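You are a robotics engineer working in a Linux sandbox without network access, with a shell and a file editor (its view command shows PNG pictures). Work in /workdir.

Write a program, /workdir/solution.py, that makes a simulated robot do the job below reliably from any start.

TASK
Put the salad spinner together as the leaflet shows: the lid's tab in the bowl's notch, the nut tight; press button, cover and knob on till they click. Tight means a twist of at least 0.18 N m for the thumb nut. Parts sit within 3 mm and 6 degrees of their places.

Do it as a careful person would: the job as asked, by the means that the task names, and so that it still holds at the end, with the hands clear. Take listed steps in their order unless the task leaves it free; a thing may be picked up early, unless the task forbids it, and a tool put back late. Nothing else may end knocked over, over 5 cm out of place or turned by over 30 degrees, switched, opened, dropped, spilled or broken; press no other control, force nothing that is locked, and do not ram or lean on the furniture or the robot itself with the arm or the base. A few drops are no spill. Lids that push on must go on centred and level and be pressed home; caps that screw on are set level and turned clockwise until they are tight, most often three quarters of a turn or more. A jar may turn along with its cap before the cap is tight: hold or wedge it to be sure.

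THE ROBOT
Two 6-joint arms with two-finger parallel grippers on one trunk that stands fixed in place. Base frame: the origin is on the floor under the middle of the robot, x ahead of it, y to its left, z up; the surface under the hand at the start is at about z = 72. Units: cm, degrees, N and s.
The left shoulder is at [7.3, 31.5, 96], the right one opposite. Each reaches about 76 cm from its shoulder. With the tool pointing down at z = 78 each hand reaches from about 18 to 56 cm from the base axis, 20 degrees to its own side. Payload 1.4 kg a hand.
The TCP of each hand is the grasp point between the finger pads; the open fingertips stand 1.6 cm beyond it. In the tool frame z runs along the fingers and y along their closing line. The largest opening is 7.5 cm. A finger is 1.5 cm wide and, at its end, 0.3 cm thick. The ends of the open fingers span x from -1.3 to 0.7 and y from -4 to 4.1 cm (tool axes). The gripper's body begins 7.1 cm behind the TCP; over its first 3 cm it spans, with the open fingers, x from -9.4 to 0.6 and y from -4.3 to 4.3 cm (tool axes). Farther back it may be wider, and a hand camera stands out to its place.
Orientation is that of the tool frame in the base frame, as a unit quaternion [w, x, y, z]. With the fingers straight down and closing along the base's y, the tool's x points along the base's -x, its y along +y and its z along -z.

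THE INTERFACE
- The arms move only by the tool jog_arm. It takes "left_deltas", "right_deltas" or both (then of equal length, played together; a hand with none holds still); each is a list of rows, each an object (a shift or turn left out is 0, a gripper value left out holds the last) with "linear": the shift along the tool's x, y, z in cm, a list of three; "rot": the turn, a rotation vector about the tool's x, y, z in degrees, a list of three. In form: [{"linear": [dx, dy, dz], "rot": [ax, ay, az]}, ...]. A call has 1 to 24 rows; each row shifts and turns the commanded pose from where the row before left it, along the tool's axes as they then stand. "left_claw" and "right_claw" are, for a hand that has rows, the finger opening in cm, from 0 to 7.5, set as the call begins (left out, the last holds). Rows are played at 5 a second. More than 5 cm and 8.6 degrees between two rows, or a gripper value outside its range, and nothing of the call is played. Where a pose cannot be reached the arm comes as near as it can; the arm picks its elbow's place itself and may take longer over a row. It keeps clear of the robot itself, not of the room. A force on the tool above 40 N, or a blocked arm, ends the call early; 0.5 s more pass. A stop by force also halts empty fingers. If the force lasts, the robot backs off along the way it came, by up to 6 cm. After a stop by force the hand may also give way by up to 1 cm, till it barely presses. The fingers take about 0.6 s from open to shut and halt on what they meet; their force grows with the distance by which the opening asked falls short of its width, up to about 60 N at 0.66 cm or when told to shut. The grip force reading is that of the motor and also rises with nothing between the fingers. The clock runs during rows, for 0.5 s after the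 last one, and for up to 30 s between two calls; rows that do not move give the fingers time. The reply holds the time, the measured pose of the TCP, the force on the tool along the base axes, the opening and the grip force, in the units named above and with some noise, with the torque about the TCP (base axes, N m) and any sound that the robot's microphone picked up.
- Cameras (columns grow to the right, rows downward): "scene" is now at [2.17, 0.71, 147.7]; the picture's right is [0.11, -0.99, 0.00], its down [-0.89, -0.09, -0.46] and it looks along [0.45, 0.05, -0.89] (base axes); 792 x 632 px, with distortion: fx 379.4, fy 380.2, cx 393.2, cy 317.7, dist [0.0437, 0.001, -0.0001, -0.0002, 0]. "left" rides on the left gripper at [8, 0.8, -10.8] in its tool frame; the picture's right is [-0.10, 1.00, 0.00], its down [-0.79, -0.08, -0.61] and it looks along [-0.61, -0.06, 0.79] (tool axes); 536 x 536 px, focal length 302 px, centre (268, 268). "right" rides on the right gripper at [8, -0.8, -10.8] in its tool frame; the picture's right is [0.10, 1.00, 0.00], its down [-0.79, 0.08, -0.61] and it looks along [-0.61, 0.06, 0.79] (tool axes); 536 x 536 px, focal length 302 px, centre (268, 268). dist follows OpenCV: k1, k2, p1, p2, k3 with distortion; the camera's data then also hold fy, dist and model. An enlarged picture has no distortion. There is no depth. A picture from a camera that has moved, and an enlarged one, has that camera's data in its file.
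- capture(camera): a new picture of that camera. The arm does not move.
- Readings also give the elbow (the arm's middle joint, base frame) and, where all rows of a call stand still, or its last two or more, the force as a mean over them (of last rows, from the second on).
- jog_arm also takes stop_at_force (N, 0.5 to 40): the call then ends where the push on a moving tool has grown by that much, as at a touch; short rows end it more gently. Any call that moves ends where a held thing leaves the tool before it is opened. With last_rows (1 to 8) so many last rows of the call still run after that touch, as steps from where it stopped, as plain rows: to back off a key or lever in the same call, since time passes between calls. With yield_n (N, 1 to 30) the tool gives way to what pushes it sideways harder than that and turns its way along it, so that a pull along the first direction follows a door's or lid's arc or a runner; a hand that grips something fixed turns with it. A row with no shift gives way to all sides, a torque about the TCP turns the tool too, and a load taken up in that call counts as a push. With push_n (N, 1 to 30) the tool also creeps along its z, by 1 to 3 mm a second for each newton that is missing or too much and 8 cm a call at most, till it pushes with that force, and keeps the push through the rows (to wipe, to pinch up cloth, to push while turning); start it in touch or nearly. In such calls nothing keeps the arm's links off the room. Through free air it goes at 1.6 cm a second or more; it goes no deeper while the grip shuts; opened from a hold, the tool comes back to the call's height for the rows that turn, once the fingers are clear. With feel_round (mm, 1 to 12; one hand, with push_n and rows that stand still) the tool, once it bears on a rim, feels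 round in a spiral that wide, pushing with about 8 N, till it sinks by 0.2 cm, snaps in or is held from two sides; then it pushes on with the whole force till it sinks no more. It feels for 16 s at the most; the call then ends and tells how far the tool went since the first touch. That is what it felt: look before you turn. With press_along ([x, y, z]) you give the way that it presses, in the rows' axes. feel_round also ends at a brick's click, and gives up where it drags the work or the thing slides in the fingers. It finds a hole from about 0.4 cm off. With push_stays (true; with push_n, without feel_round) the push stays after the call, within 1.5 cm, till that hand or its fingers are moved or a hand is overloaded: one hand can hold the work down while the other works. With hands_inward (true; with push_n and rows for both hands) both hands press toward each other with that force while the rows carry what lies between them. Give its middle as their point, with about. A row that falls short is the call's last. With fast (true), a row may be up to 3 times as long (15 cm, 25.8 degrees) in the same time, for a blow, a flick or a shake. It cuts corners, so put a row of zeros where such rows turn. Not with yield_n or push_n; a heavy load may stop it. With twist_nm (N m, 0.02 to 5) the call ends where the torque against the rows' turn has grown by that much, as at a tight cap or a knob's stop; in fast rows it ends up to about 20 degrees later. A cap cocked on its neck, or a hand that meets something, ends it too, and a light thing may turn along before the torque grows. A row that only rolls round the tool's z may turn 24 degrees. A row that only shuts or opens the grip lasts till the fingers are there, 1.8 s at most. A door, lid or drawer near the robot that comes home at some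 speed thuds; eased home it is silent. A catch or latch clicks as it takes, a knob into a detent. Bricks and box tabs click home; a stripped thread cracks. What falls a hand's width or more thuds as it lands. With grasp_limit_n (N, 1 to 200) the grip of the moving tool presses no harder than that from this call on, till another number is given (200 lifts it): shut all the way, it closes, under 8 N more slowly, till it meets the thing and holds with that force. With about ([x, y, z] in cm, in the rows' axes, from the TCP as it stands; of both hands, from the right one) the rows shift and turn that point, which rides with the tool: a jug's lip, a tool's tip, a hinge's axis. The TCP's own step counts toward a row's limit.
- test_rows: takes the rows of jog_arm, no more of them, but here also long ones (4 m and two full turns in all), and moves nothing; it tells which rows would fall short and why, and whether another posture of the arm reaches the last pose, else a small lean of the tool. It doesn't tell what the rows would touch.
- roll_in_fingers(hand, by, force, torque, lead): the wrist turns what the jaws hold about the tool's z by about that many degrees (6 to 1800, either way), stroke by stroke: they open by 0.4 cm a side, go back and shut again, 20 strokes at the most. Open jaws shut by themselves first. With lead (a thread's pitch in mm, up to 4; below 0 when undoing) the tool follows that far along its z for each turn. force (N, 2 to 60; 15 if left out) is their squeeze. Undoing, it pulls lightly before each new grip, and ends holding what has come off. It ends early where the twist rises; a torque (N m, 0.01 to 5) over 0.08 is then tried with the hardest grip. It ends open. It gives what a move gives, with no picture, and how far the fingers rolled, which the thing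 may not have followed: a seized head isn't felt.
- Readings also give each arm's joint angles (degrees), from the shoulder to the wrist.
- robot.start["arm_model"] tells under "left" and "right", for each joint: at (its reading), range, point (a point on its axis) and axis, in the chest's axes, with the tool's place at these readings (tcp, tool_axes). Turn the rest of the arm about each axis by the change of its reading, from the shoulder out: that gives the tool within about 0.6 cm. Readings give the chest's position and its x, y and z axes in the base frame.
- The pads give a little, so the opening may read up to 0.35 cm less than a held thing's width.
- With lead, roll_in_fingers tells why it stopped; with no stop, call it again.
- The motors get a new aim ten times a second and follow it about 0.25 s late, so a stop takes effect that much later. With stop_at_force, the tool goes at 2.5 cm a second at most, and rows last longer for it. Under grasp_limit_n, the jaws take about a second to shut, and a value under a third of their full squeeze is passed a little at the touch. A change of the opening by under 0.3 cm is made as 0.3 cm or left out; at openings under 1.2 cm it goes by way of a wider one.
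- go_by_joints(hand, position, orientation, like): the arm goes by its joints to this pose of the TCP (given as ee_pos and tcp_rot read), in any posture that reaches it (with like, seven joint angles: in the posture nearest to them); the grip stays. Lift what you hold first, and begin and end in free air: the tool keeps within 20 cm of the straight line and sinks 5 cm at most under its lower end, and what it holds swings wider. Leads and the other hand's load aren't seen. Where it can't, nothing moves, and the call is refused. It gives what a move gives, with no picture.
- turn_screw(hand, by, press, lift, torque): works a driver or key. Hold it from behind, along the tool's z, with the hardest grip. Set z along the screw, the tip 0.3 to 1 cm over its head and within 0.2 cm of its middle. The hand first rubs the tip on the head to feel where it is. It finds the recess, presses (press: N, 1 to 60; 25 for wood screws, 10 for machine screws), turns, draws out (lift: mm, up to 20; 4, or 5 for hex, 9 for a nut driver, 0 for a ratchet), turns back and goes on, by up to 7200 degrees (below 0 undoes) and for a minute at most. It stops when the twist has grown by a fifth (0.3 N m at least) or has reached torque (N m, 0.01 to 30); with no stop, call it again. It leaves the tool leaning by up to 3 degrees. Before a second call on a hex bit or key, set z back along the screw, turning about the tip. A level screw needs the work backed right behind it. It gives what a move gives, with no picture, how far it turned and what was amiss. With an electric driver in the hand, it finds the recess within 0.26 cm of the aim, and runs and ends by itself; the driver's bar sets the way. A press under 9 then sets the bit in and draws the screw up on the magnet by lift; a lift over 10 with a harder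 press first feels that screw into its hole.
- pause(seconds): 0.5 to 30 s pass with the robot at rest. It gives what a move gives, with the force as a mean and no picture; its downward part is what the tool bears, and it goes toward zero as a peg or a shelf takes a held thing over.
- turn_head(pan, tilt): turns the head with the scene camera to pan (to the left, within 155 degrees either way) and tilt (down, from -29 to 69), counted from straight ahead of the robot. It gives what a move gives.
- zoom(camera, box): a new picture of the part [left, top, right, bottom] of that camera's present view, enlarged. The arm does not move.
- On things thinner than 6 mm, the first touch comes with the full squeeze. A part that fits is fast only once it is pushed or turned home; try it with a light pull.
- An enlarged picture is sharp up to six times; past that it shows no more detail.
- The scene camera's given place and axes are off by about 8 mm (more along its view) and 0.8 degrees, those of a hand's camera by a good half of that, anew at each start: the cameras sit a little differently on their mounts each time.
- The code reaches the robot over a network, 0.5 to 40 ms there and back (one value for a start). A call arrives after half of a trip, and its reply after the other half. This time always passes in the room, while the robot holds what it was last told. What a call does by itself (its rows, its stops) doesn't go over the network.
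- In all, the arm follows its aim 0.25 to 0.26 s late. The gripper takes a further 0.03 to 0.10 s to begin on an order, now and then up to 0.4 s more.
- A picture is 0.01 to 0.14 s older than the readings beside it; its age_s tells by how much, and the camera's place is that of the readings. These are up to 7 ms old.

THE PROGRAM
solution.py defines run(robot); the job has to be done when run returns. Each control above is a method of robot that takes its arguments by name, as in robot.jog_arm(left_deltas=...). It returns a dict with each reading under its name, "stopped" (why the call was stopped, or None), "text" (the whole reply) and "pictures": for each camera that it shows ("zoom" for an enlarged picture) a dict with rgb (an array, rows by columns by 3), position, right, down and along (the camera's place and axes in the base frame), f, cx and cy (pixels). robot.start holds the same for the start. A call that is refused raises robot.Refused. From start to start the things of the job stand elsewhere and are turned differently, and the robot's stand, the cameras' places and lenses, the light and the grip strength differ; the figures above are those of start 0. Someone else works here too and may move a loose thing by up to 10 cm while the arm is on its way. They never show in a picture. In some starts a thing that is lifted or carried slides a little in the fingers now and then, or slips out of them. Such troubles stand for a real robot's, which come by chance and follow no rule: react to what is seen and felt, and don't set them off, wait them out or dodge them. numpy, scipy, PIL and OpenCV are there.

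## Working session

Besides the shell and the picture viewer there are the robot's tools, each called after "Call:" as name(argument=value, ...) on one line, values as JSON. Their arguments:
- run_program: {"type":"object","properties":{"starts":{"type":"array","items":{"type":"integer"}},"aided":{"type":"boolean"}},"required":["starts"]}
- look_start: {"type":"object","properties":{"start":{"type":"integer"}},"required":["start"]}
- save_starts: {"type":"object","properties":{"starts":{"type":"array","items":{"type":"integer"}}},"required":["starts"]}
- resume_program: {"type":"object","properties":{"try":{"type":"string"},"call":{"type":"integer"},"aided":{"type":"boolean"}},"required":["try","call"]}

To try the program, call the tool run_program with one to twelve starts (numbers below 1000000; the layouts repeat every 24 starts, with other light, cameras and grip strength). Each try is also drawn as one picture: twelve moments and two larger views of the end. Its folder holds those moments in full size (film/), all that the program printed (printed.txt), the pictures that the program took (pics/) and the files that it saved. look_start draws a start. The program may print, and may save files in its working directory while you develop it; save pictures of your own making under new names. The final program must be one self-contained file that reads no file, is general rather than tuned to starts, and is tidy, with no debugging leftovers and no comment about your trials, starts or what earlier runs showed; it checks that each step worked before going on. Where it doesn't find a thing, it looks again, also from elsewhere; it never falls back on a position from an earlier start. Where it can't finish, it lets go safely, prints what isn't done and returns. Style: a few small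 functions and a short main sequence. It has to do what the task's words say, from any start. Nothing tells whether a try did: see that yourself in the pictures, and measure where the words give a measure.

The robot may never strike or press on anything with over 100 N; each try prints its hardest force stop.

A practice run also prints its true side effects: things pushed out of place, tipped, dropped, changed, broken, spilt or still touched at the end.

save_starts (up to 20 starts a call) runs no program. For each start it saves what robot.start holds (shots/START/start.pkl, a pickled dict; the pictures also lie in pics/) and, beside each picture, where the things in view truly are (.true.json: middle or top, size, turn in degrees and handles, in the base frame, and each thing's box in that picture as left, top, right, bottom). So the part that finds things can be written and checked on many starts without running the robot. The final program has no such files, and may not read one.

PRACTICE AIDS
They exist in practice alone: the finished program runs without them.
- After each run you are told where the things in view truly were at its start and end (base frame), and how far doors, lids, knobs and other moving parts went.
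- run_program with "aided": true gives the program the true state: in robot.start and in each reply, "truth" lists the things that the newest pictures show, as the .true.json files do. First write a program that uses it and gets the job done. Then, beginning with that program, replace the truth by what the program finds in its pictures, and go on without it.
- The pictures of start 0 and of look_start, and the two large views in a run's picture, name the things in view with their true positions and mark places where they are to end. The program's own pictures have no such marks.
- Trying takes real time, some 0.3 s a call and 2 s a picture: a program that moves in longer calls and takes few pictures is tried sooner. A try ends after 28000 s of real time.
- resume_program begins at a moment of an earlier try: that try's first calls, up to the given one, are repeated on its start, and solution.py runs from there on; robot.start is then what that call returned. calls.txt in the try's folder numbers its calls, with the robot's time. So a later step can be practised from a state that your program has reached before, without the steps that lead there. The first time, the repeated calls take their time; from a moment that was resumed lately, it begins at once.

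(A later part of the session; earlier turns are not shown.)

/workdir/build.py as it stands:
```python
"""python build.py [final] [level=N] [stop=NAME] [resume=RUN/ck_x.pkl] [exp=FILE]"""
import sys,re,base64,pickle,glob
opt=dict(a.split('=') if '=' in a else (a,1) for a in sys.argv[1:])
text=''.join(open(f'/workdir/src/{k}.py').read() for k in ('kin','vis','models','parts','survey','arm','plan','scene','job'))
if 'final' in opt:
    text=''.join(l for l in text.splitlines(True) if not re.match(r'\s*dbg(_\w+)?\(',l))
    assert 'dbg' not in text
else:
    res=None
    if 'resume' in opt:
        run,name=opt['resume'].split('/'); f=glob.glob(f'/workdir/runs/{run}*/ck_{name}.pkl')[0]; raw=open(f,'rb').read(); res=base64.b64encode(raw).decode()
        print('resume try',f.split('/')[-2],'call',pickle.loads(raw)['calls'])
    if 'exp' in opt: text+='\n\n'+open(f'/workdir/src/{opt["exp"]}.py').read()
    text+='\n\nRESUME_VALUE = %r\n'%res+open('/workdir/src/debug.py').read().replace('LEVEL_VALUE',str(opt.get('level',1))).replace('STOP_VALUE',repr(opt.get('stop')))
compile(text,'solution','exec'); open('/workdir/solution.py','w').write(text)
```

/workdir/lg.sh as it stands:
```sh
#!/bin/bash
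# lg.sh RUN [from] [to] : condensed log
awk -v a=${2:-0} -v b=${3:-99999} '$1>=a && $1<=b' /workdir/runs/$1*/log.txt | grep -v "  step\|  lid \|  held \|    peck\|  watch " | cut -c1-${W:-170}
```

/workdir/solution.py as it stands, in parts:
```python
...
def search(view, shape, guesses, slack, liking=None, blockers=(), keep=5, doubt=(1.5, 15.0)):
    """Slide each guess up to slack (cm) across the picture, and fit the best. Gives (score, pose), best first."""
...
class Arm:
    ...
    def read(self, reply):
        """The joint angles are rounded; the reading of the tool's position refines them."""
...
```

```bash
cd /workdir && W=150 ./lg.sh 074 325 420 | grep -v "sight\|track" | head -50; python build.py resume=073_start199/lid stop=bush
```

```text
 325  356   align [-0.08 -0.02 -0.44 -0.11  0.71 -0.9 ]
 327  357   align [-0.02  0.02 -0.47  0.36  0.47 -1.44]
 329  358   align [-0.05  0.06  0.34  0.35 -0.39 -1.5 ]
 331  359   align [-0.06 -0.    0.43  0.2  -0.5  -1.79]
 333  361   align [-0.04  0.03 -0.03  0.46 -0.12 -2.11]
 337  364   PECK bush 3.05 to [-0.23 -0.01  1.92  0.54 -0.54 -2.05]
 339  364   align [ 0.12  0.01  0.06  0.33 -0.03 -0.46]
 345  369   PECK bush 1.65 to [ 0.1   0.05  0.58  0.21 -0.25  0.18]
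 347  370   align [-0.    0.06 -0.24 -0.    0.42 -0.08]
 350  372   PECK bush 0.62 to [-0.14  0.06  0.63  0.07  0.18  0.17]
 352  374   align [-0.02  0.06 -0.35  0.14  0.63  0.24]
 354  376   align [-0.03 -0.04  0.11 -0.25  0.22  0.5 ]
 359  379   PECK bush 0.62 to [-0.09  0.01  0.63 -0.26  0.18  0.7 ]
 361  380   align [-0.01 -0.01 -0.39 -0.31  0.69  0.64]
 363  382   align [ 0.01 -0.01 -0.09 -0.3   0.34  0.58]
 366  384   PECK bush 0.62 to [-0.07  0.03  0.56 -0.23  0.14  0.5 ]
 368  385   align [ 0.    0.09 -0.35 -0.1   0.56  0.35]
 370  387   align [-0.05  0.04  0.18 -0.41  0.19  0.94]
 374  389   PECK bush 0.62 to [-0.23  0.08  0.59 -0.5   0.34  1.25]
 376  390   align [ 0.12  0.01 -0.27 -0.24  0.53  0.34]
 378  392   align [ 0.07 -0.07  0.38 -0.25 -0.15 -0.21]
 380  393   align [-0.12 -0.03  0.3   0.03  0.3  -0.81]
 382  394   align [ 0.06  0.02 -0.06  0.38  0.19 -1.36]
 390  399   PECK bush 0.62 to [ 0.05  0.05  0.38  0.16 -0.41 -1.42]
 395  402   down [ 0.06  0.04  0.36  0.01 -0.45 -1.45]
 395  402 == checkpoint down bush real 214 cpu 23
 400  406   INSPECT bush 0.84 (59.48 -6.17 81.69 t0.0 y-41.2) [0.09 0.   0.06] yaw 0.24
 403  416 == checkpoint bush real 223 cpu 26
resume try 073_start199 call 231
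```

Call:
resume_program(try="073_start199", call=231)

```text
start 199: the program ran to its end; ended at 340 s after 87 calls; force stops 0; side effects: none; picture: runs/075_start199/film.png
truly, at the start (base frame, cm): spinner basket middle [57.0, -33.0, 76.5], turned -90.0 degrees; drive plate middle [54.3, -53.4, 75.2], turned 2.0 degrees; spinner lid middle [58.0, 15.7, 76.0], turned -88.0 degrees; bearing bush middle [41.0, 6.0, 73.5], turned -76.0 degrees; small gear middle [44.1, 13.1, 73.6], turned -85.0 degrees; large gear middle [42.3, 22.7, 74.6], turned -88.0 degrees; crank arm middle [40.1, -38.0, 74.1], turned -49.0 degrees; brake button middle [45.5, 31.6, 74.0], turned -86.0 degrees; gear cover middle [35.1, -24.9, 74.0], turned 51.0 degrees; thumb nut middle [37.1, -55.6, 73.3], turned -63.0 degrees; crank knob middle [64.2, 29.9, 74.0], turned -133.0 degrees; right drying board middle [52.5, -43.0, 72.4], turned -90.0 degrees; left drying board middle [53.6, 20.6, 72.4], turned -88.0 degrees
truly, at the end (base frame, cm): spinner basket middle [54.7, -12.2, 76.6], turned -50.0 degrees; drive plate middle [54.8, -12.3, 82.1], turned 63.0 degrees; spinner lid middle [54.6, -12.4, 84.4], turned -86.0 degrees; bearing bush middle [54.8, -12.3, 82.3], turned -98.0 degrees; small gear middle [44.1, 13.1, 73.6], turned -85.0 degrees; large gear middle [42.3, 22.7, 74.6], turned -88.0 degrees; crank arm middle [40.1, -38.0, 74.1], turned -49.0 degrees; brake button middle [45.5, 31.6, 74.0], turned -86.0 degrees; gear cover middle [35.1, -24.9, 74.0], turned 51.0 degrees; thumb nut middle [37.1, -55.6, 73.3], turned -63.0 degrees; crank knob middle [64.5, 29.7, 74.0], turned -55.0 degrees; right drying board middle [52.5, -43.0, 72.4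], turned -90.0 degrees
stopped early
real time 180 s, cpu 13 s, calls 318
```

```bash
cd /workdir && W=150 ./lg.sh 075 260 420 | grep "PECK\|down\|INSPECT\|MISHAP"; python build.py
```

```text
 263  298   PECK bush 3.05 to [-0.15  0.03  2.   -0.39 -0.28 -0.08]
 270  303   PECK bush 1.65 to [-0.14  0.02  0.92 -0.19  0.45 -0.04]
 278  308   PECK bush 0.62 to [-0.2   0.16  0.59 -0.09  0.33  0.02]
 287  313   PECK bush 0.62 to [-0.23  0.13  0.54 -0.56  0.5   0.72]
 296  319   PECK bush 0.62 to [-0.13  0.12  0.54 -0.41  0.3   0.39]
 305  324   PECK bush 0.62 to [-0.17  0.1   0.42 -0.75  0.47  1.11]
 310  328   down [ 0.06  0.04  0.29 -0.73  0.29  1.15]
 310  328 == checkpoint down bush real 173 cpu 12
 315  332   INSPECT bush 0.77 (54.30 -12.11 81.69 t0.2 y-29.8) [0.11 0.05 0.12] yaw -0.03
```

Call:
run_program(starts=[217,218,219,220,221,222,223,224,225,226,227,228])

```text
start 217: the program ran to its end; ended at 1408 s after 1107 calls; force stops 0; side effects: none; picture: runs/076_start217/film.png
truly, at the start (base frame, cm): spinner basket middle [55.0, -19.8, 76.5], turned -90.0 degrees; drive plate middle [61.4, -40.7, 75.2], turned 12.0 degrees; spinner lid middle [56.0, 27.3, 76.0], turned -91.0 degrees; bearing bush middle [40.0, 21.2, 73.5], turned 5.0 degrees; small gear middle [39.4, 28.9, 73.6], turned 3.0 degrees; large gear middle [37.4, 36.5, 74.6], turned 102.0 degrees; crank arm middle [38.7, -26.1, 74.1], turned 97.0 degrees; brake button middle [40.1, 47.0, 74.0], turned 83.0 degrees; gear cover middle [35.4, -2.0, 73.6], turned -58.0 degrees; thumb nut middle [36.5, -39.2, 73.5], turned 119.0 degrees; crank knob middle [63.5, 40.7, 74.0], turned 8.0 degrees; right drying board middle [50.5, -29.8, 72.4], turned -90.0 degrees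; left drying board middle [51.8, 32.4, 72.4], turned -91.0 degrees
truly, at the end (base frame, cm): spinner basket middle [54.6, 2.6, 76.6], turned -62.0 degrees; spinner lid middle [54.3, 2.7, 84.4], turned -93.0 degrees; bearing bush middle [54.5, 2.6, 82.3], turned -74.0 degrees; small gear middle [54.6, 2.7, 83.9], turned -36.0 degrees; large gear middle [54.3, -0.8, 84.8], turned 89.0 degrees; crank arm middle [54.2, -3.4, 87.0], turned -93.0 degrees; brake button middle [54.9, 8.6, 83.5], turned 15.0 degrees; gear cover middle [54.4, 0.6, 83.8], turned -93.0 degrees; thumb nut middle [54.3, -0.8, 87.3], turned 103.0 degrees; crank knob middle [54.1, -6.3, 88.2], turned -67.0 degrees
The spinner is together.
real time 1732 s, cpu 185 s, calls 1107

start 218: the program ran to its end; ended at 1471 s after 1141 calls; force stops 0; side effects: none; picture: runs/076_start218/film.png
truly, at the start (base frame, cm): spinner basket middle [55.1, -19.3, 76.5], turned -89.0 degrees; drive plate middle [60.6, -42.5, 75.2], turned -135.0 degrees; spinner lid middle [58.3, 26.8, 76.0], turned -87.0 degrees; bearing bush middle [38.2, 30.0, 73.1], turned -29.0 degrees; small gear middle [38.5, 20.0, 73.3], turned -87.0 degrees; large gear middle [37.1, 45.7, 74.3], turned 8.0 degrees; crank arm middle [40.4, -25.5, 74.1], turned 146.0 degrees; brake button middle [43.8, 44.2, 74.0], turned -34.0 degrees; gear cover middle [35.9, 7.0, 73.6], turned 134.0 degrees; thumb nut middle [37.4, -43.0, 73.5], turned -26.0 degrees; crank knob middle [51.5, 39.9, 74.0], turned 47.0 degrees; left drying board middle [53.8, 31.5, 72.4], turned -87.0 degrees; spinner bowl middle [55.0, 3.0, 76.9], turned -90.0 degrees; right drying board middle [50.8, -29.4, 72.4], turned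 -89.0 degrees
truly, at the end (base frame, cm): spinner basket middle [54.5, 2.5, 76.6], turned -57.0 degrees; spinner lid middle [54.3, 2.5, 84.4], turned -91.0 degrees; bearing bush middle [54.5, 2.5, 82.3], turned -50.0 degrees; small gear middle [54.6, 2.5, 83.9], turned -77.0 degrees; large gear middle [54.3, -1.0, 84.8], turned -105.0 degrees; crank arm middle [53.4, -3.4, 87.0], turned -111.0 degrees; brake button middle [54.6, 8.5, 83.5], turned -84.0 degrees; gear cover middle [54.4, 0.4, 83.8], turned -91.0 degrees; thumb nut middle [54.4, -1.0, 87.3], turned -30.0 degrees; crank knob middle [52.4, -6.1, 88.2], turned 121.0 degrees
The spinner is together.
real time 1778 s, cpu 183 s, calls 1141

start 219: the program ran to its end; ended at 1454 s after 1096 calls; force stops 0; side effects: none; picture: runs/076_start219/film.png
truly, at the start (base frame, cm): spinner basket middle [55.9, -24.8, 76.5], turned -88.0 degrees; drive plate middle [58.2, -47.4, 75.2], turned 20.0 degrees; spinner lid middle [56.7, 22.6, 76.0], turned -87.0 degrees; bearing bush middle [46.0, 42.2, 73.5], turned 64.0 degrees; small gear middle [36.2, 34.1, 73.3], turned 135.0 degrees; large gear middle [40.4, 21.7, 74.6], turned 24.0 degrees; crank arm middle [38.6, -36.1, 74.1], turned 81.0 degrees; brake button middle [37.3, 42.1, 73.2], turned 145.0 degrees; gear cover middle [36.8, -2.8, 73.6], turned 122.0 degrees; crank knob middle [57.7, 39.3, 74.0], turned 115.0 degrees; left drying board middle [53.1, 28.0, 72.4], turned -81.0 degrees; spinner bowl middle [55.0, -2.0, 76.9], turned -90.0 degrees; right drying board middle [51.8, -34.9, 72.4], turned -88.0 degrees
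truly, at the end (base frame, cm): spinner basket middle [54.4, -2.6, 76.6], turned -66.0 degrees; spinner lid middle [54.2, -2.6, 84.4], turned -94.0 degrees; bearing bush middle [54.4, -2.6, 82.3], turned -7.0 degrees; small gear middle [54.3, -2.6, 83.9], turned 48.0 degrees; large gear middle [54.3, -6.1, 84.8], turned 3.0 degrees; crank arm middle [54.5, -8.7, 87.0], turned -85.0 degrees; brake button middle [54.8, 3.3, 83.5], turned 81.0 degrees; gear cover middle [54.3, -4.7, 83.8], turned -94.0 degrees; thumb nut middle [54.2, -6.1, 87.3], turned 55.0 degrees; crank knob middle [54.8, -11.6, 88.3], turned -54.0 degrees
The spinner is together.
real time 1731 s, cpu 174 s, calls 1096

start 220: the program ran to its end; ended at 1311 s after 991 calls; force stops 0; side effects: none; picture: runs/076_start220/film.png
truly, at the start (base frame, cm): spinner basket middle [58.3, -29.1, 76.5], turned -92.0 degrees; drive plate middle [61.3, -51.0, 75.2], turned 43.0 degrees; spinner lid middle [57.1, 18.4, 76.0], turned -83.0 degrees; bearing bush middle [40.5, 11.2, 73.5], turned -11.0 degrees; small gear middle [38.9, 30.7, 73.6], turned 14.0 degrees; large gear middle [38.7, 21.7, 74.6], turned -100.0 degrees; crank arm middle [38.0, -33.9, 73.8], turned -88.0 degrees; brake button middle [46.0, 33.8, 74.0], turned 62.0 degrees; gear cover middle [43.0, -23.2, 74.4], turned -6.0 degrees; thumb nut middle [36.7, -56.3, 72.7], turned -163.0 degrees; crank knob middle [55.9, 37.3, 74.0], turned 167.0 degrees; left drying board middle [52.2, 22.9, 72.4], turned -83.0 degrees; spinner bowl middle [55.0, -7.0, 76.9], turned -90.0 degrees; right drying board middle [53.5, -38.9, 72.4], turned -92.0 degrees
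truly, at the end (base frame, cm): spinner basket middle [54.4, -7.4, 76.6], turned -73.0 degrees; spinner lid middle [54.2, -7.4, 84.4], turned -95.0 degrees; bearing bush middle [54.4, -7.5, 82.3], turned -7.0 degrees; small gear middle [54.5, -7.5, 83.9], turned -13.0 degrees; large gear middle [54.2, -10.9, 84.8], turned 180.0 degrees; crank arm middle [54.3, -13.5, 87.0], turned -87.0 degrees; brake button middle [54.9, -1.5, 83.5], turned 23.0 degrees; gear cover middle [54.2, -9.5, 83.8], turned -95.0 degrees; thumb nut middle [54.1, -10.9, 87.3], turned -131.0 degrees; crank knob middle [54.4, -16.4, 88.3], turned 178.0 degrees; right drying board middle [53.5, -38.9, 72.4], turned -92.0 degrees
The spinner is together.
real time 1628 s, cpu 169 s, calls 991

start 221: the program ran to its end; ended at 1426 s after 1105 calls; force stops 0; side effects: none; picture: runs/076_start221/film.png
truly, at the start (base frame, cm): spinner basket middle [57.0, -18.0, 76.5], turned -90.0 degrees; drive plate middle [55.4, -42.8, 75.2], turned 14.0 degrees; spinner lid middle [56.8, 25.5, 76.0], turned -90.0 degrees; bearing bush middle [37.0, 25.0, 73.2], turned -50.0 degrees; small gear middle [40.2, 46.6, 73.3], turned -159.0 degrees; large gear middle [36.5, 36.7, 74.3], turned -46.0 degrees; crank arm middle [37.0, -44.4, 73.9], turned 75.0 degrees; brake button middle [57.5, 48.5, 73.2], turned 22.0 degrees; gear cover middle [37.4, 2.7, 73.6], turned -53.0 degrees; thumb nut middle [41.2, -30.9, 73.5], turned -124.0 degrees; crank knob middle [57.8, 43.4, 74.0], turned 15.0 degrees; left drying board middle [52.5, 30.5, 72.4], turned -90.0 degrees; spinner bowl middle [55.0, 3.0, 76.9], turned -90.0 degrees; right drying board middle [52.5, -28.0, 72.4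], turned -90.0 degrees
truly, at the end (base frame, cm): spinner basket middle [54.5, 2.6, 76.6], turned -64.0 degrees; spinner lid middle [54.3, 2.5, 84.4], turned -90.0 degrees; bearing bush middle [54.5, 2.5, 82.3], turned -79.0 degrees; small gear middle [54.5, 2.5, 83.9], turned 67.0 degrees; large gear middle [54.5, -1.0, 84.8], turned -96.0 degrees; crank arm middle [54.3, -3.6, 87.0], turned -94.0 degrees; brake button middle [54.5, 8.5, 83.5], turned -23.0 degrees; gear cover middle [54.5, 0.5, 83.8], turned -90.0 degrees; thumb nut middle [54.5, -0.9, 87.3], turned -115.0 degrees; crank knob middle [54.1, -6.5, 88.3], turned -81.0 degrees
The lid: it is not where it was. Trying again.
The spinner is together.
real time 1679 s, cpu 179 s, calls 1105

start 222: the program ran to its end; ended at 1331 s after 1013 calls; force stops 0; side effects: none; picture: runs/076_start222/film.png
truly, at the start (base frame, cm): spinner basket middle [57.4, -24.0, 76.5], turned -87.0 degrees; drive plate middle [58.6, -45.8, 75.2], turned -112.0 degrees; spinner lid middle [56.8, 20.5, 76.0], turned -90.0 degrees; bearing bush middle [42.6, 14.8, 73.5], turned -133.0 degrees; small gear middle [45.0, 41.7, 73.3], turned -172.0 degrees; large gear middle [36.2, 31.1, 74.3], turned -15.0 degrees; crank arm middle [41.3, -38.0, 74.1], turned -18.0 degrees; brake button middle [45.5, 36.1, 74.0], turned 99.0 degrees; gear cover middle [35.8, -20.0, 74.2], turned -34.0 degrees; thumb nut middle [37.1, -44.8, 72.7], turned 158.0 degrees; crank knob middle [50.5, 33.6, 74.0], turned 77.0 degrees; spinner bowl middle [55.0, -2.0, 76.9], turned -90.0 degrees; left drying board middle [52.5, 25.5, 72.4], turned -90.0 degrees; right drying board middle [53.5, -34.2, 72.4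], turned -87.0 degrees
truly, at the end (base frame, cm): spinner basket middle [54.7, -2.2, 76.6], turned -76.0 degrees; drive plate middle [54.7, -2.2, 82.1], turned -62.0 degrees; spinner lid middle [54.6, -2.2, 84.4], turned -92.0 degrees; bearing bush middle [54.7, -2.2, 82.3], turned -155.0 degrees; small gear middle [54.7, -2.2, 83.9], turned 36.0 degrees; large gear middle [54.7, -5.7, 84.8], turned -97.0 degrees; crank arm middle [54.2, -8.2, 87.0], turned -100.0 degrees; brake button middle [54.9, 3.8, 83.5], turned 53.0 degrees; gear cover middle [54.7, -4.2, 83.8], turned -92.0 degrees; thumb nut middle [54.7, -5.6, 87.3], turned -164.0 degrees; crank knob middle [53.7, -11.1, 88.3], turned -58.0 degrees
The spinner is together.
real time 1677 s, cpu 171 s, calls 1013

start 223: the program ran to its end; ended at 1425 s after 1124 calls; force stops 0; side effects: none; picture: runs/076_start223/film.png
truly, at the start (base frame, cm): spinner basket middle [57.0, -33.0, 76.5], turned -90.0 degrees; drive plate middle [54.3, -53.4, 75.2], turned 2.0 degrees; spinner lid middle [58.0, 15.7, 76.0], turned -88.0 degrees; bearing bush middle [41.0, 6.0, 73.5], turned -76.0 degrees; small gear middle [44.1, 13.1, 73.6], turned -85.0 degrees; large gear middle [42.3, 22.7, 74.6], turned -88.0 degrees; crank arm middle [40.1, -38.0, 74.1], turned -49.0 degrees; brake button middle [45.5, 31.6, 74.0], turned -86.0 degrees; gear cover middle [35.1, -24.9, 74.0], turned 51.0 degrees; thumb nut middle [37.1, -55.6, 73.3], turned -63.0 degrees; crank knob middle [64.2, 29.9, 74.0], turned -133.0 degrees; right drying board middle [52.5, -43.0, 72.4], turned -90.0 degrees; left drying board middle [53.6, 20.6, 72.4], turned -88.0 degrees
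truly, at the end (base frame, cm): spinner basket middle [54.4, -12.6, 76.6], turned -69.0 degrees; spinner lid middle [54.1, -12.6, 84.4], turned -93.0 degrees; bearing bush middle [54.3, -12.6, 82.3], turned -142.0 degrees; small gear middle [54.4, -12.6, 83.9], turned -115.0 degrees; large gear middle [54.1, -16.1, 84.8], turned -86.0 degrees; crank arm middle [54.3, -18.7, 87.0], turned -87.0 degrees; brake button middle [54.6, -6.6, 83.5], turned -118.0 degrees; gear cover middle [54.2, -14.6, 83.8], turned -93.0 degrees; thumb nut middle [54.1, -16.0, 87.3], turned -48.0 degrees; crank knob middle [54.4, -21.6, 88.3], turned -143.0 degrees; right drying board middle [52.5, -43.0, 72.4], turned -90.0 degrees
The spinner is together.
real time 1754 s, cpu 178 s, calls 1124

start 224: the program ran to its end; ended at 1416 s after 1109 calls; force stops 0; side effects: none; picture: runs/076_start224/film.png
truly, at the start (base frame, cm): spinner basket middle [57.0, -33.0, 76.5], turned -88.0 degrees; drive plate middle [66.6, -57.0, 75.2], turned 60.0 degrees; spinner lid middle [61.2, 9.8, 76.0], turned -2.0 degrees; bearing bush middle [41.2, 22.3, 73.5], turned 117.0 degrees; small gear middle [40.0, 4.8, 73.6], turned 166.0 degrees; large gear middle [39.4, 29.2, 74.6], turned 74.0 degrees; crank arm middle [37.8, -41.2, 74.1], turned -40.0 degrees; brake button middle [46.7, 24.8, 74.0], turned -72.0 degrees; gear cover middle [37.3, -13.5, 73.6], turned -62.0 degrees; thumb nut middle [40.2, -57.6, 73.5], turned -137.0 degrees; crank knob middle [63.7, 23.8, 74.0], turned 144.0 degrees; right drying board middle [52.9, -43.2, 72.4], turned -88.0 degrees; left drying board middle [52.5, 15.5, 72.4], turned -90.0 degrees
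truly, at the end (base frame, cm): spinner basket middle [54.3, -12.5, 76.6], turned -64.0 degrees; spinner lid middle [54.1, -12.4, 84.4], turned -95.0 degrees; bearing bush middle [54.2, -12.4, 82.3], turned 52.0 degrees; small gear middle [54.3, -12.5, 83.9], turned 123.0 degrees; large gear middle [54.0, -15.9, 84.8], turned -10.0 degrees; crank arm middle [53.5, -18.4, 87.0], turned -102.0 degrees; brake button middle [54.8, -6.5, 83.5], turned -119.0 degrees; gear cover middle [54.1, -14.5, 83.8], turned -95.0 degrees; thumb nut middle [54.0, -15.9, 87.3], turned -99.0 degrees; crank knob middle [52.9, -21.3, 88.3], turned -162.0 degrees; right drying board middle [52.9, -43.2, 72.4], turned -88.0 degrees
The spinner is together.
real time 1715 s, cpu 179 s, calls 1109

start 225: the program ran to its end; ended at 1398 s after 1117 calls; force stops 0; side effects: none; picture: runs/076_start225/film.png
truly, at the start (base frame, cm): spinner basket middle [60.4, -14.8, 76.5], turned -91.0 degrees; drive plate middle [63.3, -37.0, 75.2], turned 72.0 degrees; spinner lid middle [57.4, 30.5, 76.0], turned -87.0 degrees; bearing bush middle [39.1, 23.3, 73.5], turned -177.0 degrees; small gear middle [44.1, 51.0, 73.3], turned -127.0 degrees; large gear middle [36.9, 46.4, 74.4], turned -20.0 degrees; crank arm middle [38.7, -41.0, 74.1], turned 64.0 degrees; brake button middle [43.8, 29.2, 74.0], turned 161.0 degrees; gear cover middle [37.6, 12.6, 73.6], turned -73.0 degrees; thumb nut middle [41.4, -33.1, 73.5], turned -89.0 degrees; crank knob middle [56.1, 46.1, 74.0], turned 90.0 degrees; spinner bowl middle [55.0, 8.0, 76.9], turned -90.0 degrees; left drying board middle [52.9, 35.3, 72.4], turned -87.0 degrees; right drying board middle [52.1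, -24.4, 72.4], turned -89.0 degrees
truly, at the end (base frame, cm): spinner basket middle [55.0, 7.9, 76.6], turned -65.0 degrees; drive plate middle [55.0, 7.9, 82.1], turned 121.0 degrees; spinner lid middle [54.7, 7.9, 84.4], turned -91.0 degrees; bearing bush middle [54.9, 7.9, 82.3], turned 131.0 degrees; small gear middle [55.0, 7.9, 83.9], turned 128.0 degrees; large gear middle [54.9, 4.5, 84.8], turned -99.0 degrees; crank arm middle [54.4, 1.9, 87.0], turned -101.0 degrees; brake button middle [54.9, 13.9, 83.5], turned 141.0 degrees; gear cover middle [54.8, 5.8, 83.8], turned -91.0 degrees; thumb nut middle [54.8, 4.4, 87.3], turned -69.0 degrees; crank knob middle [53.8, -0.9, 88.3], turned 139.0 degrees
The spinner is together.
real time 1736 s, cpu 175 s, calls 1117

start 226: the program ran to its end; ended at 1513 s after 1156 calls; force stops 0; side effects: none; picture: runs/076_start226/film.png
truly, at the start (base frame, cm): spinner basket middle [55.0, -22.9, 76.5], turned -91.0 degrees; drive plate middle [62.7, -43.9, 75.2], turned 155.0 degrees; spinner lid middle [55.8, 19.9, 76.0], turned -89.0 degrees; bearing bush middle [36.0, 12.1, 73.1], turned 132.0 degrees; small gear middle [42.8, 18.6, 73.6], turned 121.0 degrees; large gear middle [39.7, 30.0, 74.6], turned -91.0 degrees; crank arm middle [39.2, -22.8, 74.1], turned 142.0 degrees; brake button middle [42.8, 46.0, 73.2], turned 43.0 degrees; gear cover middle [35.4, -11.5, 74.0], turned 4.0 degrees; thumb nut middle [36.2, -38.8, 73.5], turned -36.0 degrees; crank knob middle [61.7, 33.6, 74.0], turned 73.0 degrees; spinner bowl middle [55.0, -2.0, 76.9], turned -90.0 degrees; right drying board middle [50.4, -32.9, 72.4], turned -91.0 degrees; left drying board middle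 [51.5, 24.9, 72.4], turned -89.0 degrees
truly, at the end (base frame, cm): spinner basket middle [54.7, -2.3, 76.6], turned -62.0 degrees; spinner lid middle [54.4, -2.4, 84.4], turned -91.0 degrees; bearing bush middle [54.5, -2.3, 82.3], turned 85.0 degrees; small gear middle [54.5, -2.3, 83.9], turned 118.0 degrees; large gear middle [54.6, -5.9, 84.8], turned -87.0 degrees; crank arm middle [54.9, -8.4, 87.0], turned -83.0 degrees; brake button middle [54.7, 3.6, 83.5], turned -36.0 degrees; gear cover middle [54.5, -4.4, 83.8], turned -92.0 degrees; thumb nut middle [54.5, -5.8, 87.3], turned -12.0 degrees; crank knob middle [55.2, -11.3, 88.3], turned -24.0 degrees; right drying board middle [50.4, -32.9, 72.4], turned -91.0 degrees
The spinner is together.
real time 1717 s, cpu 181 s, calls 1156

start 227: the program ran to its end; ended at 1474 s after 1153 calls; force stops 0; side effects: none; picture: runs/076_start227/film.png
truly, at the start (base frame, cm): spinner basket middle [59.7, -25.4, 76.5], turned 95.0 degrees; drive plate middle [64.4, -46.0, 75.2], turned -162.0 degrees; spinner lid middle [58.4, 20.3, 76.0], turned -88.0 degrees; bearing bush middle [37.0, 13.6, 72.7], turned -71.0 degrees; small gear middle [41.1, 18.8, 73.6], turned 97.0 degrees; large gear middle [42.7, 27.3, 74.6], turned -88.0 degrees; crank arm middle [36.9, -33.5, 74.1], turned 69.0 degrees; brake button middle [43.8, 37.5, 74.0], turned -119.0 degrees; gear cover middle [39.5, -21.0, 74.4], turned 126.0 degrees; thumb nut middle [38.5, -50.1, 73.5], turned -105.0 degrees; crank knob middle [55.9, 39.7, 73.9], turned -145.0 degrees; spinner bowl middle [55.0, -2.0, 76.9], turned -90.0 degrees; left drying board middle [54.0, 25.1, 72.4], turned -88.0 degrees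; right drying board middle [51.8, -35.5, 72.4], turned -89.0 degrees
truly, at the end (base frame, cm): spinner basket middle [54.8, -2.2, 76.6], turned 110.0 degrees; drive plate middle [54.8, -2.2, 82.1], turned -121.0 degrees; spinner lid middle [54.5, -2.3, 84.4], turned -92.0 degrees; bearing bush middle [54.7, -2.3, 82.3], turned -103.0 degrees; small gear middle [54.8, -2.2, 83.9], turned 52.0 degrees; large gear middle [54.7, -5.8, 84.8], turned -85.0 degrees; crank arm middle [55.1, -8.4, 87.0], turned -82.0 degrees; brake button middle [55.0, 3.7, 83.5], turned -166.0 degrees; gear cover middle [54.7, -4.3, 83.8], turned -92.0 degrees; thumb nut middle [54.6, -5.8, 87.3], turned -63.0 degrees; crank knob middle [55.5, -11.2, 88.3], turned 159.0 degrees; right drying board middle [51.8, -35.5, 72.4], turned -89.0 degrees
The spinner is together.
real time 1735 s, cpu 186 s, calls 1153

start 228: the program ran to its end; ended at 1537 s after 1169 calls; force stops 0; side effects: none; picture: runs/076_start228/film.png
truly, at the start (base frame, cm): spinner basket middle [57.0, -13.0, 76.5], turned -90.0 degrees; drive plate middle [60.1, -34.6, 75.2], turned -13.0 degrees; spinner lid middle [58.5, 32.8, 76.0], turned -86.0 degrees; bearing bush middle [38.4, 27.6, 72.8], turned -114.0 degrees; small gear middle [41.7, 54.3, 73.2], turned 0.0 degrees; large gear middle [49.3, 47.9, 74.6], turned -3.0 degrees; crank arm middle [41.8, -41.1, 74.1], turned 80.0 degrees; brake button middle [43.4, 33.7, 74.0], turned 166.0 degrees; gear cover middle [36.0, 5.4, 73.6], turned 72.0 degrees; thumb nut middle [38.8, -29.6, 73.5], turned -36.0 degrees; crank knob middle [55.8, 51.0, 74.0], turned 43.0 degrees; spinner bowl middle [55.0, 8.0, 76.9], turned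 -90.0 degrees; right drying board middle [52.5, -23.0, 72.4], turned -90.0 degrees
truly, at the end (base frame, cm): spinner basket middle [54.6, 7.8, 76.6], turned -73.0 degrees; spinner lid middle [54.4, 7.8, 84.4], turned -89.0 degrees; bearing bush middle [54.5, 7.8, 82.3], turned -161.0 degrees; small gear middle [54.6, 7.8, 83.9], turned 112.0 degrees; large gear middle [54.7, 4.3, 84.8], turned -81.0 degrees; crank arm middle [55.3, 1.8, 87.0], turned -77.0 degrees; brake button middle [54.5, 13.8, 83.5], turned 142.0 degrees; gear cover middle [54.6, 5.7, 83.8], turned -89.0 degrees; thumb nut middle [54.7, 4.3, 87.3], turned -26.0 degrees; crank knob middle [56.0, -1.1, 88.3], turned 104.0 degrees
The spinner is together.
real time 1752 s, cpu 184 s, calls 1169
```

```bash
cd /workdir; cp -r src src_ctx15c; cat > an81.py <<'E'
import glob,re,sys,pickle,numpy as np
for d in sorted(glob.glob('runs/%s_*'%sys.argv[1])):
    L=open(d+'/log.txt').read().splitlines()
    M=[float(l.split()[-1]) for l in L if re.search(r' turn .* M ',l)]
    snaps=[l.split()[0] for l in L if 'heard' in l and 'snap' in l]
    other=set(re.sub(r'.*heard: ','',l)[:25] for l in L if 'heard' in l and 'snap' not in l)
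    h=[l.split()[-1] for l in L if '  nut ' in l and 'height' in l]
    mv=pickle.load(open(d+'/moves.pkl','rb')); F=max(np.linalg.norm(m['ft_force']) for m in mv)
    print(d[5:],'last M %.2f'%M[-1],'max %.2f'%max(M),'nut height',h[-1],'snaps',len(snaps),'bush pecks',sum('PECK bush 0.62' in l for l in L),'maxF %.0f'%F,other or '')
E
python an81.py 076; python an81.py 073; python build.py final && python lint.py | tail -2; awk 'length>120' solution.py | wc -l; grep -n "#" solution.py | grep -v "# -----" | cut -c1-150
```

```text
076_start217 last M 0.43 max 0.43 nut height -0.08 snaps 3 bush pecks 1 maxF 24 
076_start218 last M 0.48 max 0.48 nut height -0.05 snaps 3 bush pecks 1 maxF 22 
076_start219 last M 0.57 max 0.57 nut height -0.06 snaps 3 bush pecks 1 maxF 22 
076_start220 last M 0.51 max 0.51 nut height -0.04 snaps 3 bush pecks 1 maxF 23 
076_start221 last M 0.60 max 0.60 nut height -0.01 snaps 3 bush pecks 2 maxF 23 
076_start222 last M 0.52 max 0.52 nut height -0.03 snaps 3 bush pecks 1 maxF 20 
076_start223 last M 0.48 max 0.48 nut height -0.05 snaps 3 bush pecks 4 maxF 23 
076_start224 last M 0.43 max 0.43 nut height -0.06 snaps 3 bush pecks 1 maxF 23 
076_start225 last M 0.43 max 0.43 nut height -0.05 snaps 3 bush pecks 1 maxF 23 
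076_start226 last M 0.58 max 0.58 nut height -0.03 snaps 3 bush pecks 1 maxF 19 
076_start227 last M 0.50 max 0.50 nut height -0.08 snaps 3 bush pecks 2 maxF 20 
076_start228 last M 0.49 max 0.49 nut height -0.05 snaps 3 bush pecks 1 maxF 19 
073_start199 last M 0.43 max 0.43 nut height -0.09 snaps 3 bush pecks 0 maxF 23 
073_start201 last M 0.44 max 0.44 nut height -0.04 snaps 3 bush pecks 0 maxF 21 {"thud', 'stopped in row 6 "}
073_start203 last M 0.50 max 0.50 nut height -0.05 snaps 3 bush pecks 0 maxF 23 
073_start208 last M 0.48 max 0.48 nut height -0.04 snaps 3 bush pecks 0 maxF 25 
073_start209 last M 0.43 max 0.43 nut height -0.09 snaps 3 bush pecks 0 maxF 22 
073_start210 last M 0.50 max 0.50 nut height -0.07 snaps 3 bush pecks 0 maxF 24 
073_start211 last M 0.46 max 0.46 nut height -0.06 snaps 3 bush pecks 0 maxF 20 
073_start212 last M 0.52 max 0.52 nut height -0.08 snaps 3 bush pecks 0 maxF 22 {"thud', 'stopped in row 24"}
073_start213 last M 0.44 max 0.44 nut height -0.05 snaps 3 bush pecks 0 maxF 22 
073_start214 last M 0.47 max 0.47 nut height -0.01 snaps 3 bush pecks 0 maxF 19 
073_start215 last M 0.48 max 0.48 nut height -0.06 snaps 3 bush pecks 0 maxF 24 
073_start216 last M 0.49 max 0.49 nut height -0.04 snaps 3 bush pecks 0 maxF 23 
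foreign attrs ['DOUBT', 'JERK', 'STIFFNESS', 'SUBSETS']
1963 lines
0
17:# The joints' limits; below STEADY the elbow is too straight to settle well.
431:# Windows of hue, saturation and brightness (as a multiple of the picture's median).
436:# Turns after which a part looks nearly, but not quite, the same.
439:# Tilts from which the squat parts right themselves when let go.
441:# The thickness of the hollow parts.
450:        # Fingers that lean far would catch the small gear's teeth before its short hub.
571:# Shares of matching edges: enough to look no further, and enough if nothing fits better.
583:        # Only their strength tells these from wood, so a pale picture is strengthened.
1150:            # The hand camera of a hand that leans far sees the lid too much from the side.
1199:        # A part is laid on its side only on its way to standing upright.
1210:        # With no way home from there, upright is best, and next to it lying with the top toward the robot.
1247:# Till the nut holds it down, the crank tips by its own weight.
1249:# Once pressed on, these count as pieces of the lid's shape.
1636:    # Fingers that have just lost a part may be closing on the shaft under it.
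1665:# Where to aim next if a part does not go on: cm inward, cm aside, and the turn as a multiple of its play.
1683:    # A hand that leans outward slides outward as it bears down, so it starts a little inward.
1695:        # Only the jerky joints can take out a tilt, so the position must give way for that.
1710:            # A part that is held up slides outward; once past its place, it is eased off and drawn back.
1857:# The reading of the torque includes up to 0.2 N m of the joints' friction.
```

```bash
cd /workdir && cp solution.py final_077.py && wc -l solution.py && python lint.py && head -60 solution.py
```

```text
1963 solution.py
unused loft at
unused lathe n
unused oblong arcs
unused edge_offsets line
unused edge_maps clarity
unused edge_maps angle
unused search doubt
unused search reach
unused __init__ self
unused attitudes step
unused attitudes rolls
unused shun ranks
unused make_parts z
unused genexpr upright
unused locate_fallen plain
unused locate_fallen ray
unused within inward
unused jacobian point
unused note_lag learnt
unused arc centre
unused hand_points shares
unused hand_points rings
unused holding poses
unused squeeze self
unused others part
unused blockers hides
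unused drop_in score
unused swivel way
foreign attrs ['DOUBT', 'JERK', 'STIFFNESS', 'SUBSETS']
1963 lines
"""Puts the salad spinner together in the leaflet's order.

Each part is found by fitting a model of its edges to the pictures. It is taken, measured in the fingers, steered onto
its seat by camera and then checked; a step that goes wrong is tried again. Units are cm, degrees, N and N m.
"""
import copy
import functools

import cv2
import numpy as np
from scipy.spatial.transform import Rotation

# ---------------------------------------------------------------- poses and joints

UP = np.array([0.0, 0.0, 1.0])
SIDE = {'left': 1.0, 'right': -1.0}
# The joints' limits; below STEADY the elbow is too straight to settle well.
LOW = np.array([-140.0, -85.0, -72.0, -175.0, -85.0, -115.0])
HIGH = np.array([140.0, 115.0, 82.0, -5.0, 85.0, 115.0])
STEADY = np.array([-140.0, -85.0, -50.0, -175.0, -85.0, -115.0])
FLIP = np.diag([-1.0, 1.0, -1.0])


def unit(v):
    v = np.asarray(v, float)
    return v / np.maximum(np.linalg.norm(v, axis=-1, keepdims=True), 1e-12)


def rot(degrees):
    """Rotation matrix of a rotation vector in degrees."""
    return cv2.Rodrigues(np.radians(np.asarray(degrees, float)))[0]


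def rotvec(R):
    return np.degrees(Rotation.from_matrix(R[:3, :3]).as_rotvec())


def pose(p=(0, 0, 0), R=None):
    T = np.eye(4)
    T[:3, 3] = p
    if R is not None:
        T[:3, :3] = R
    return T


def turn(x=0.0, y=0.0, z=0.0):
    return pose(R=rot([x, y, z]))


def inv(T):
    return pose(-T[:3, :3].T @ T[:3, 3], T[:3, :3].T)


def apply(T, points):
    return np.asarray(points, float) @ T[:3, :3].T + T[:3, 3]


def wrap(angle, period=360.0):
    return (angle + period / 2) % period - period / 2
```

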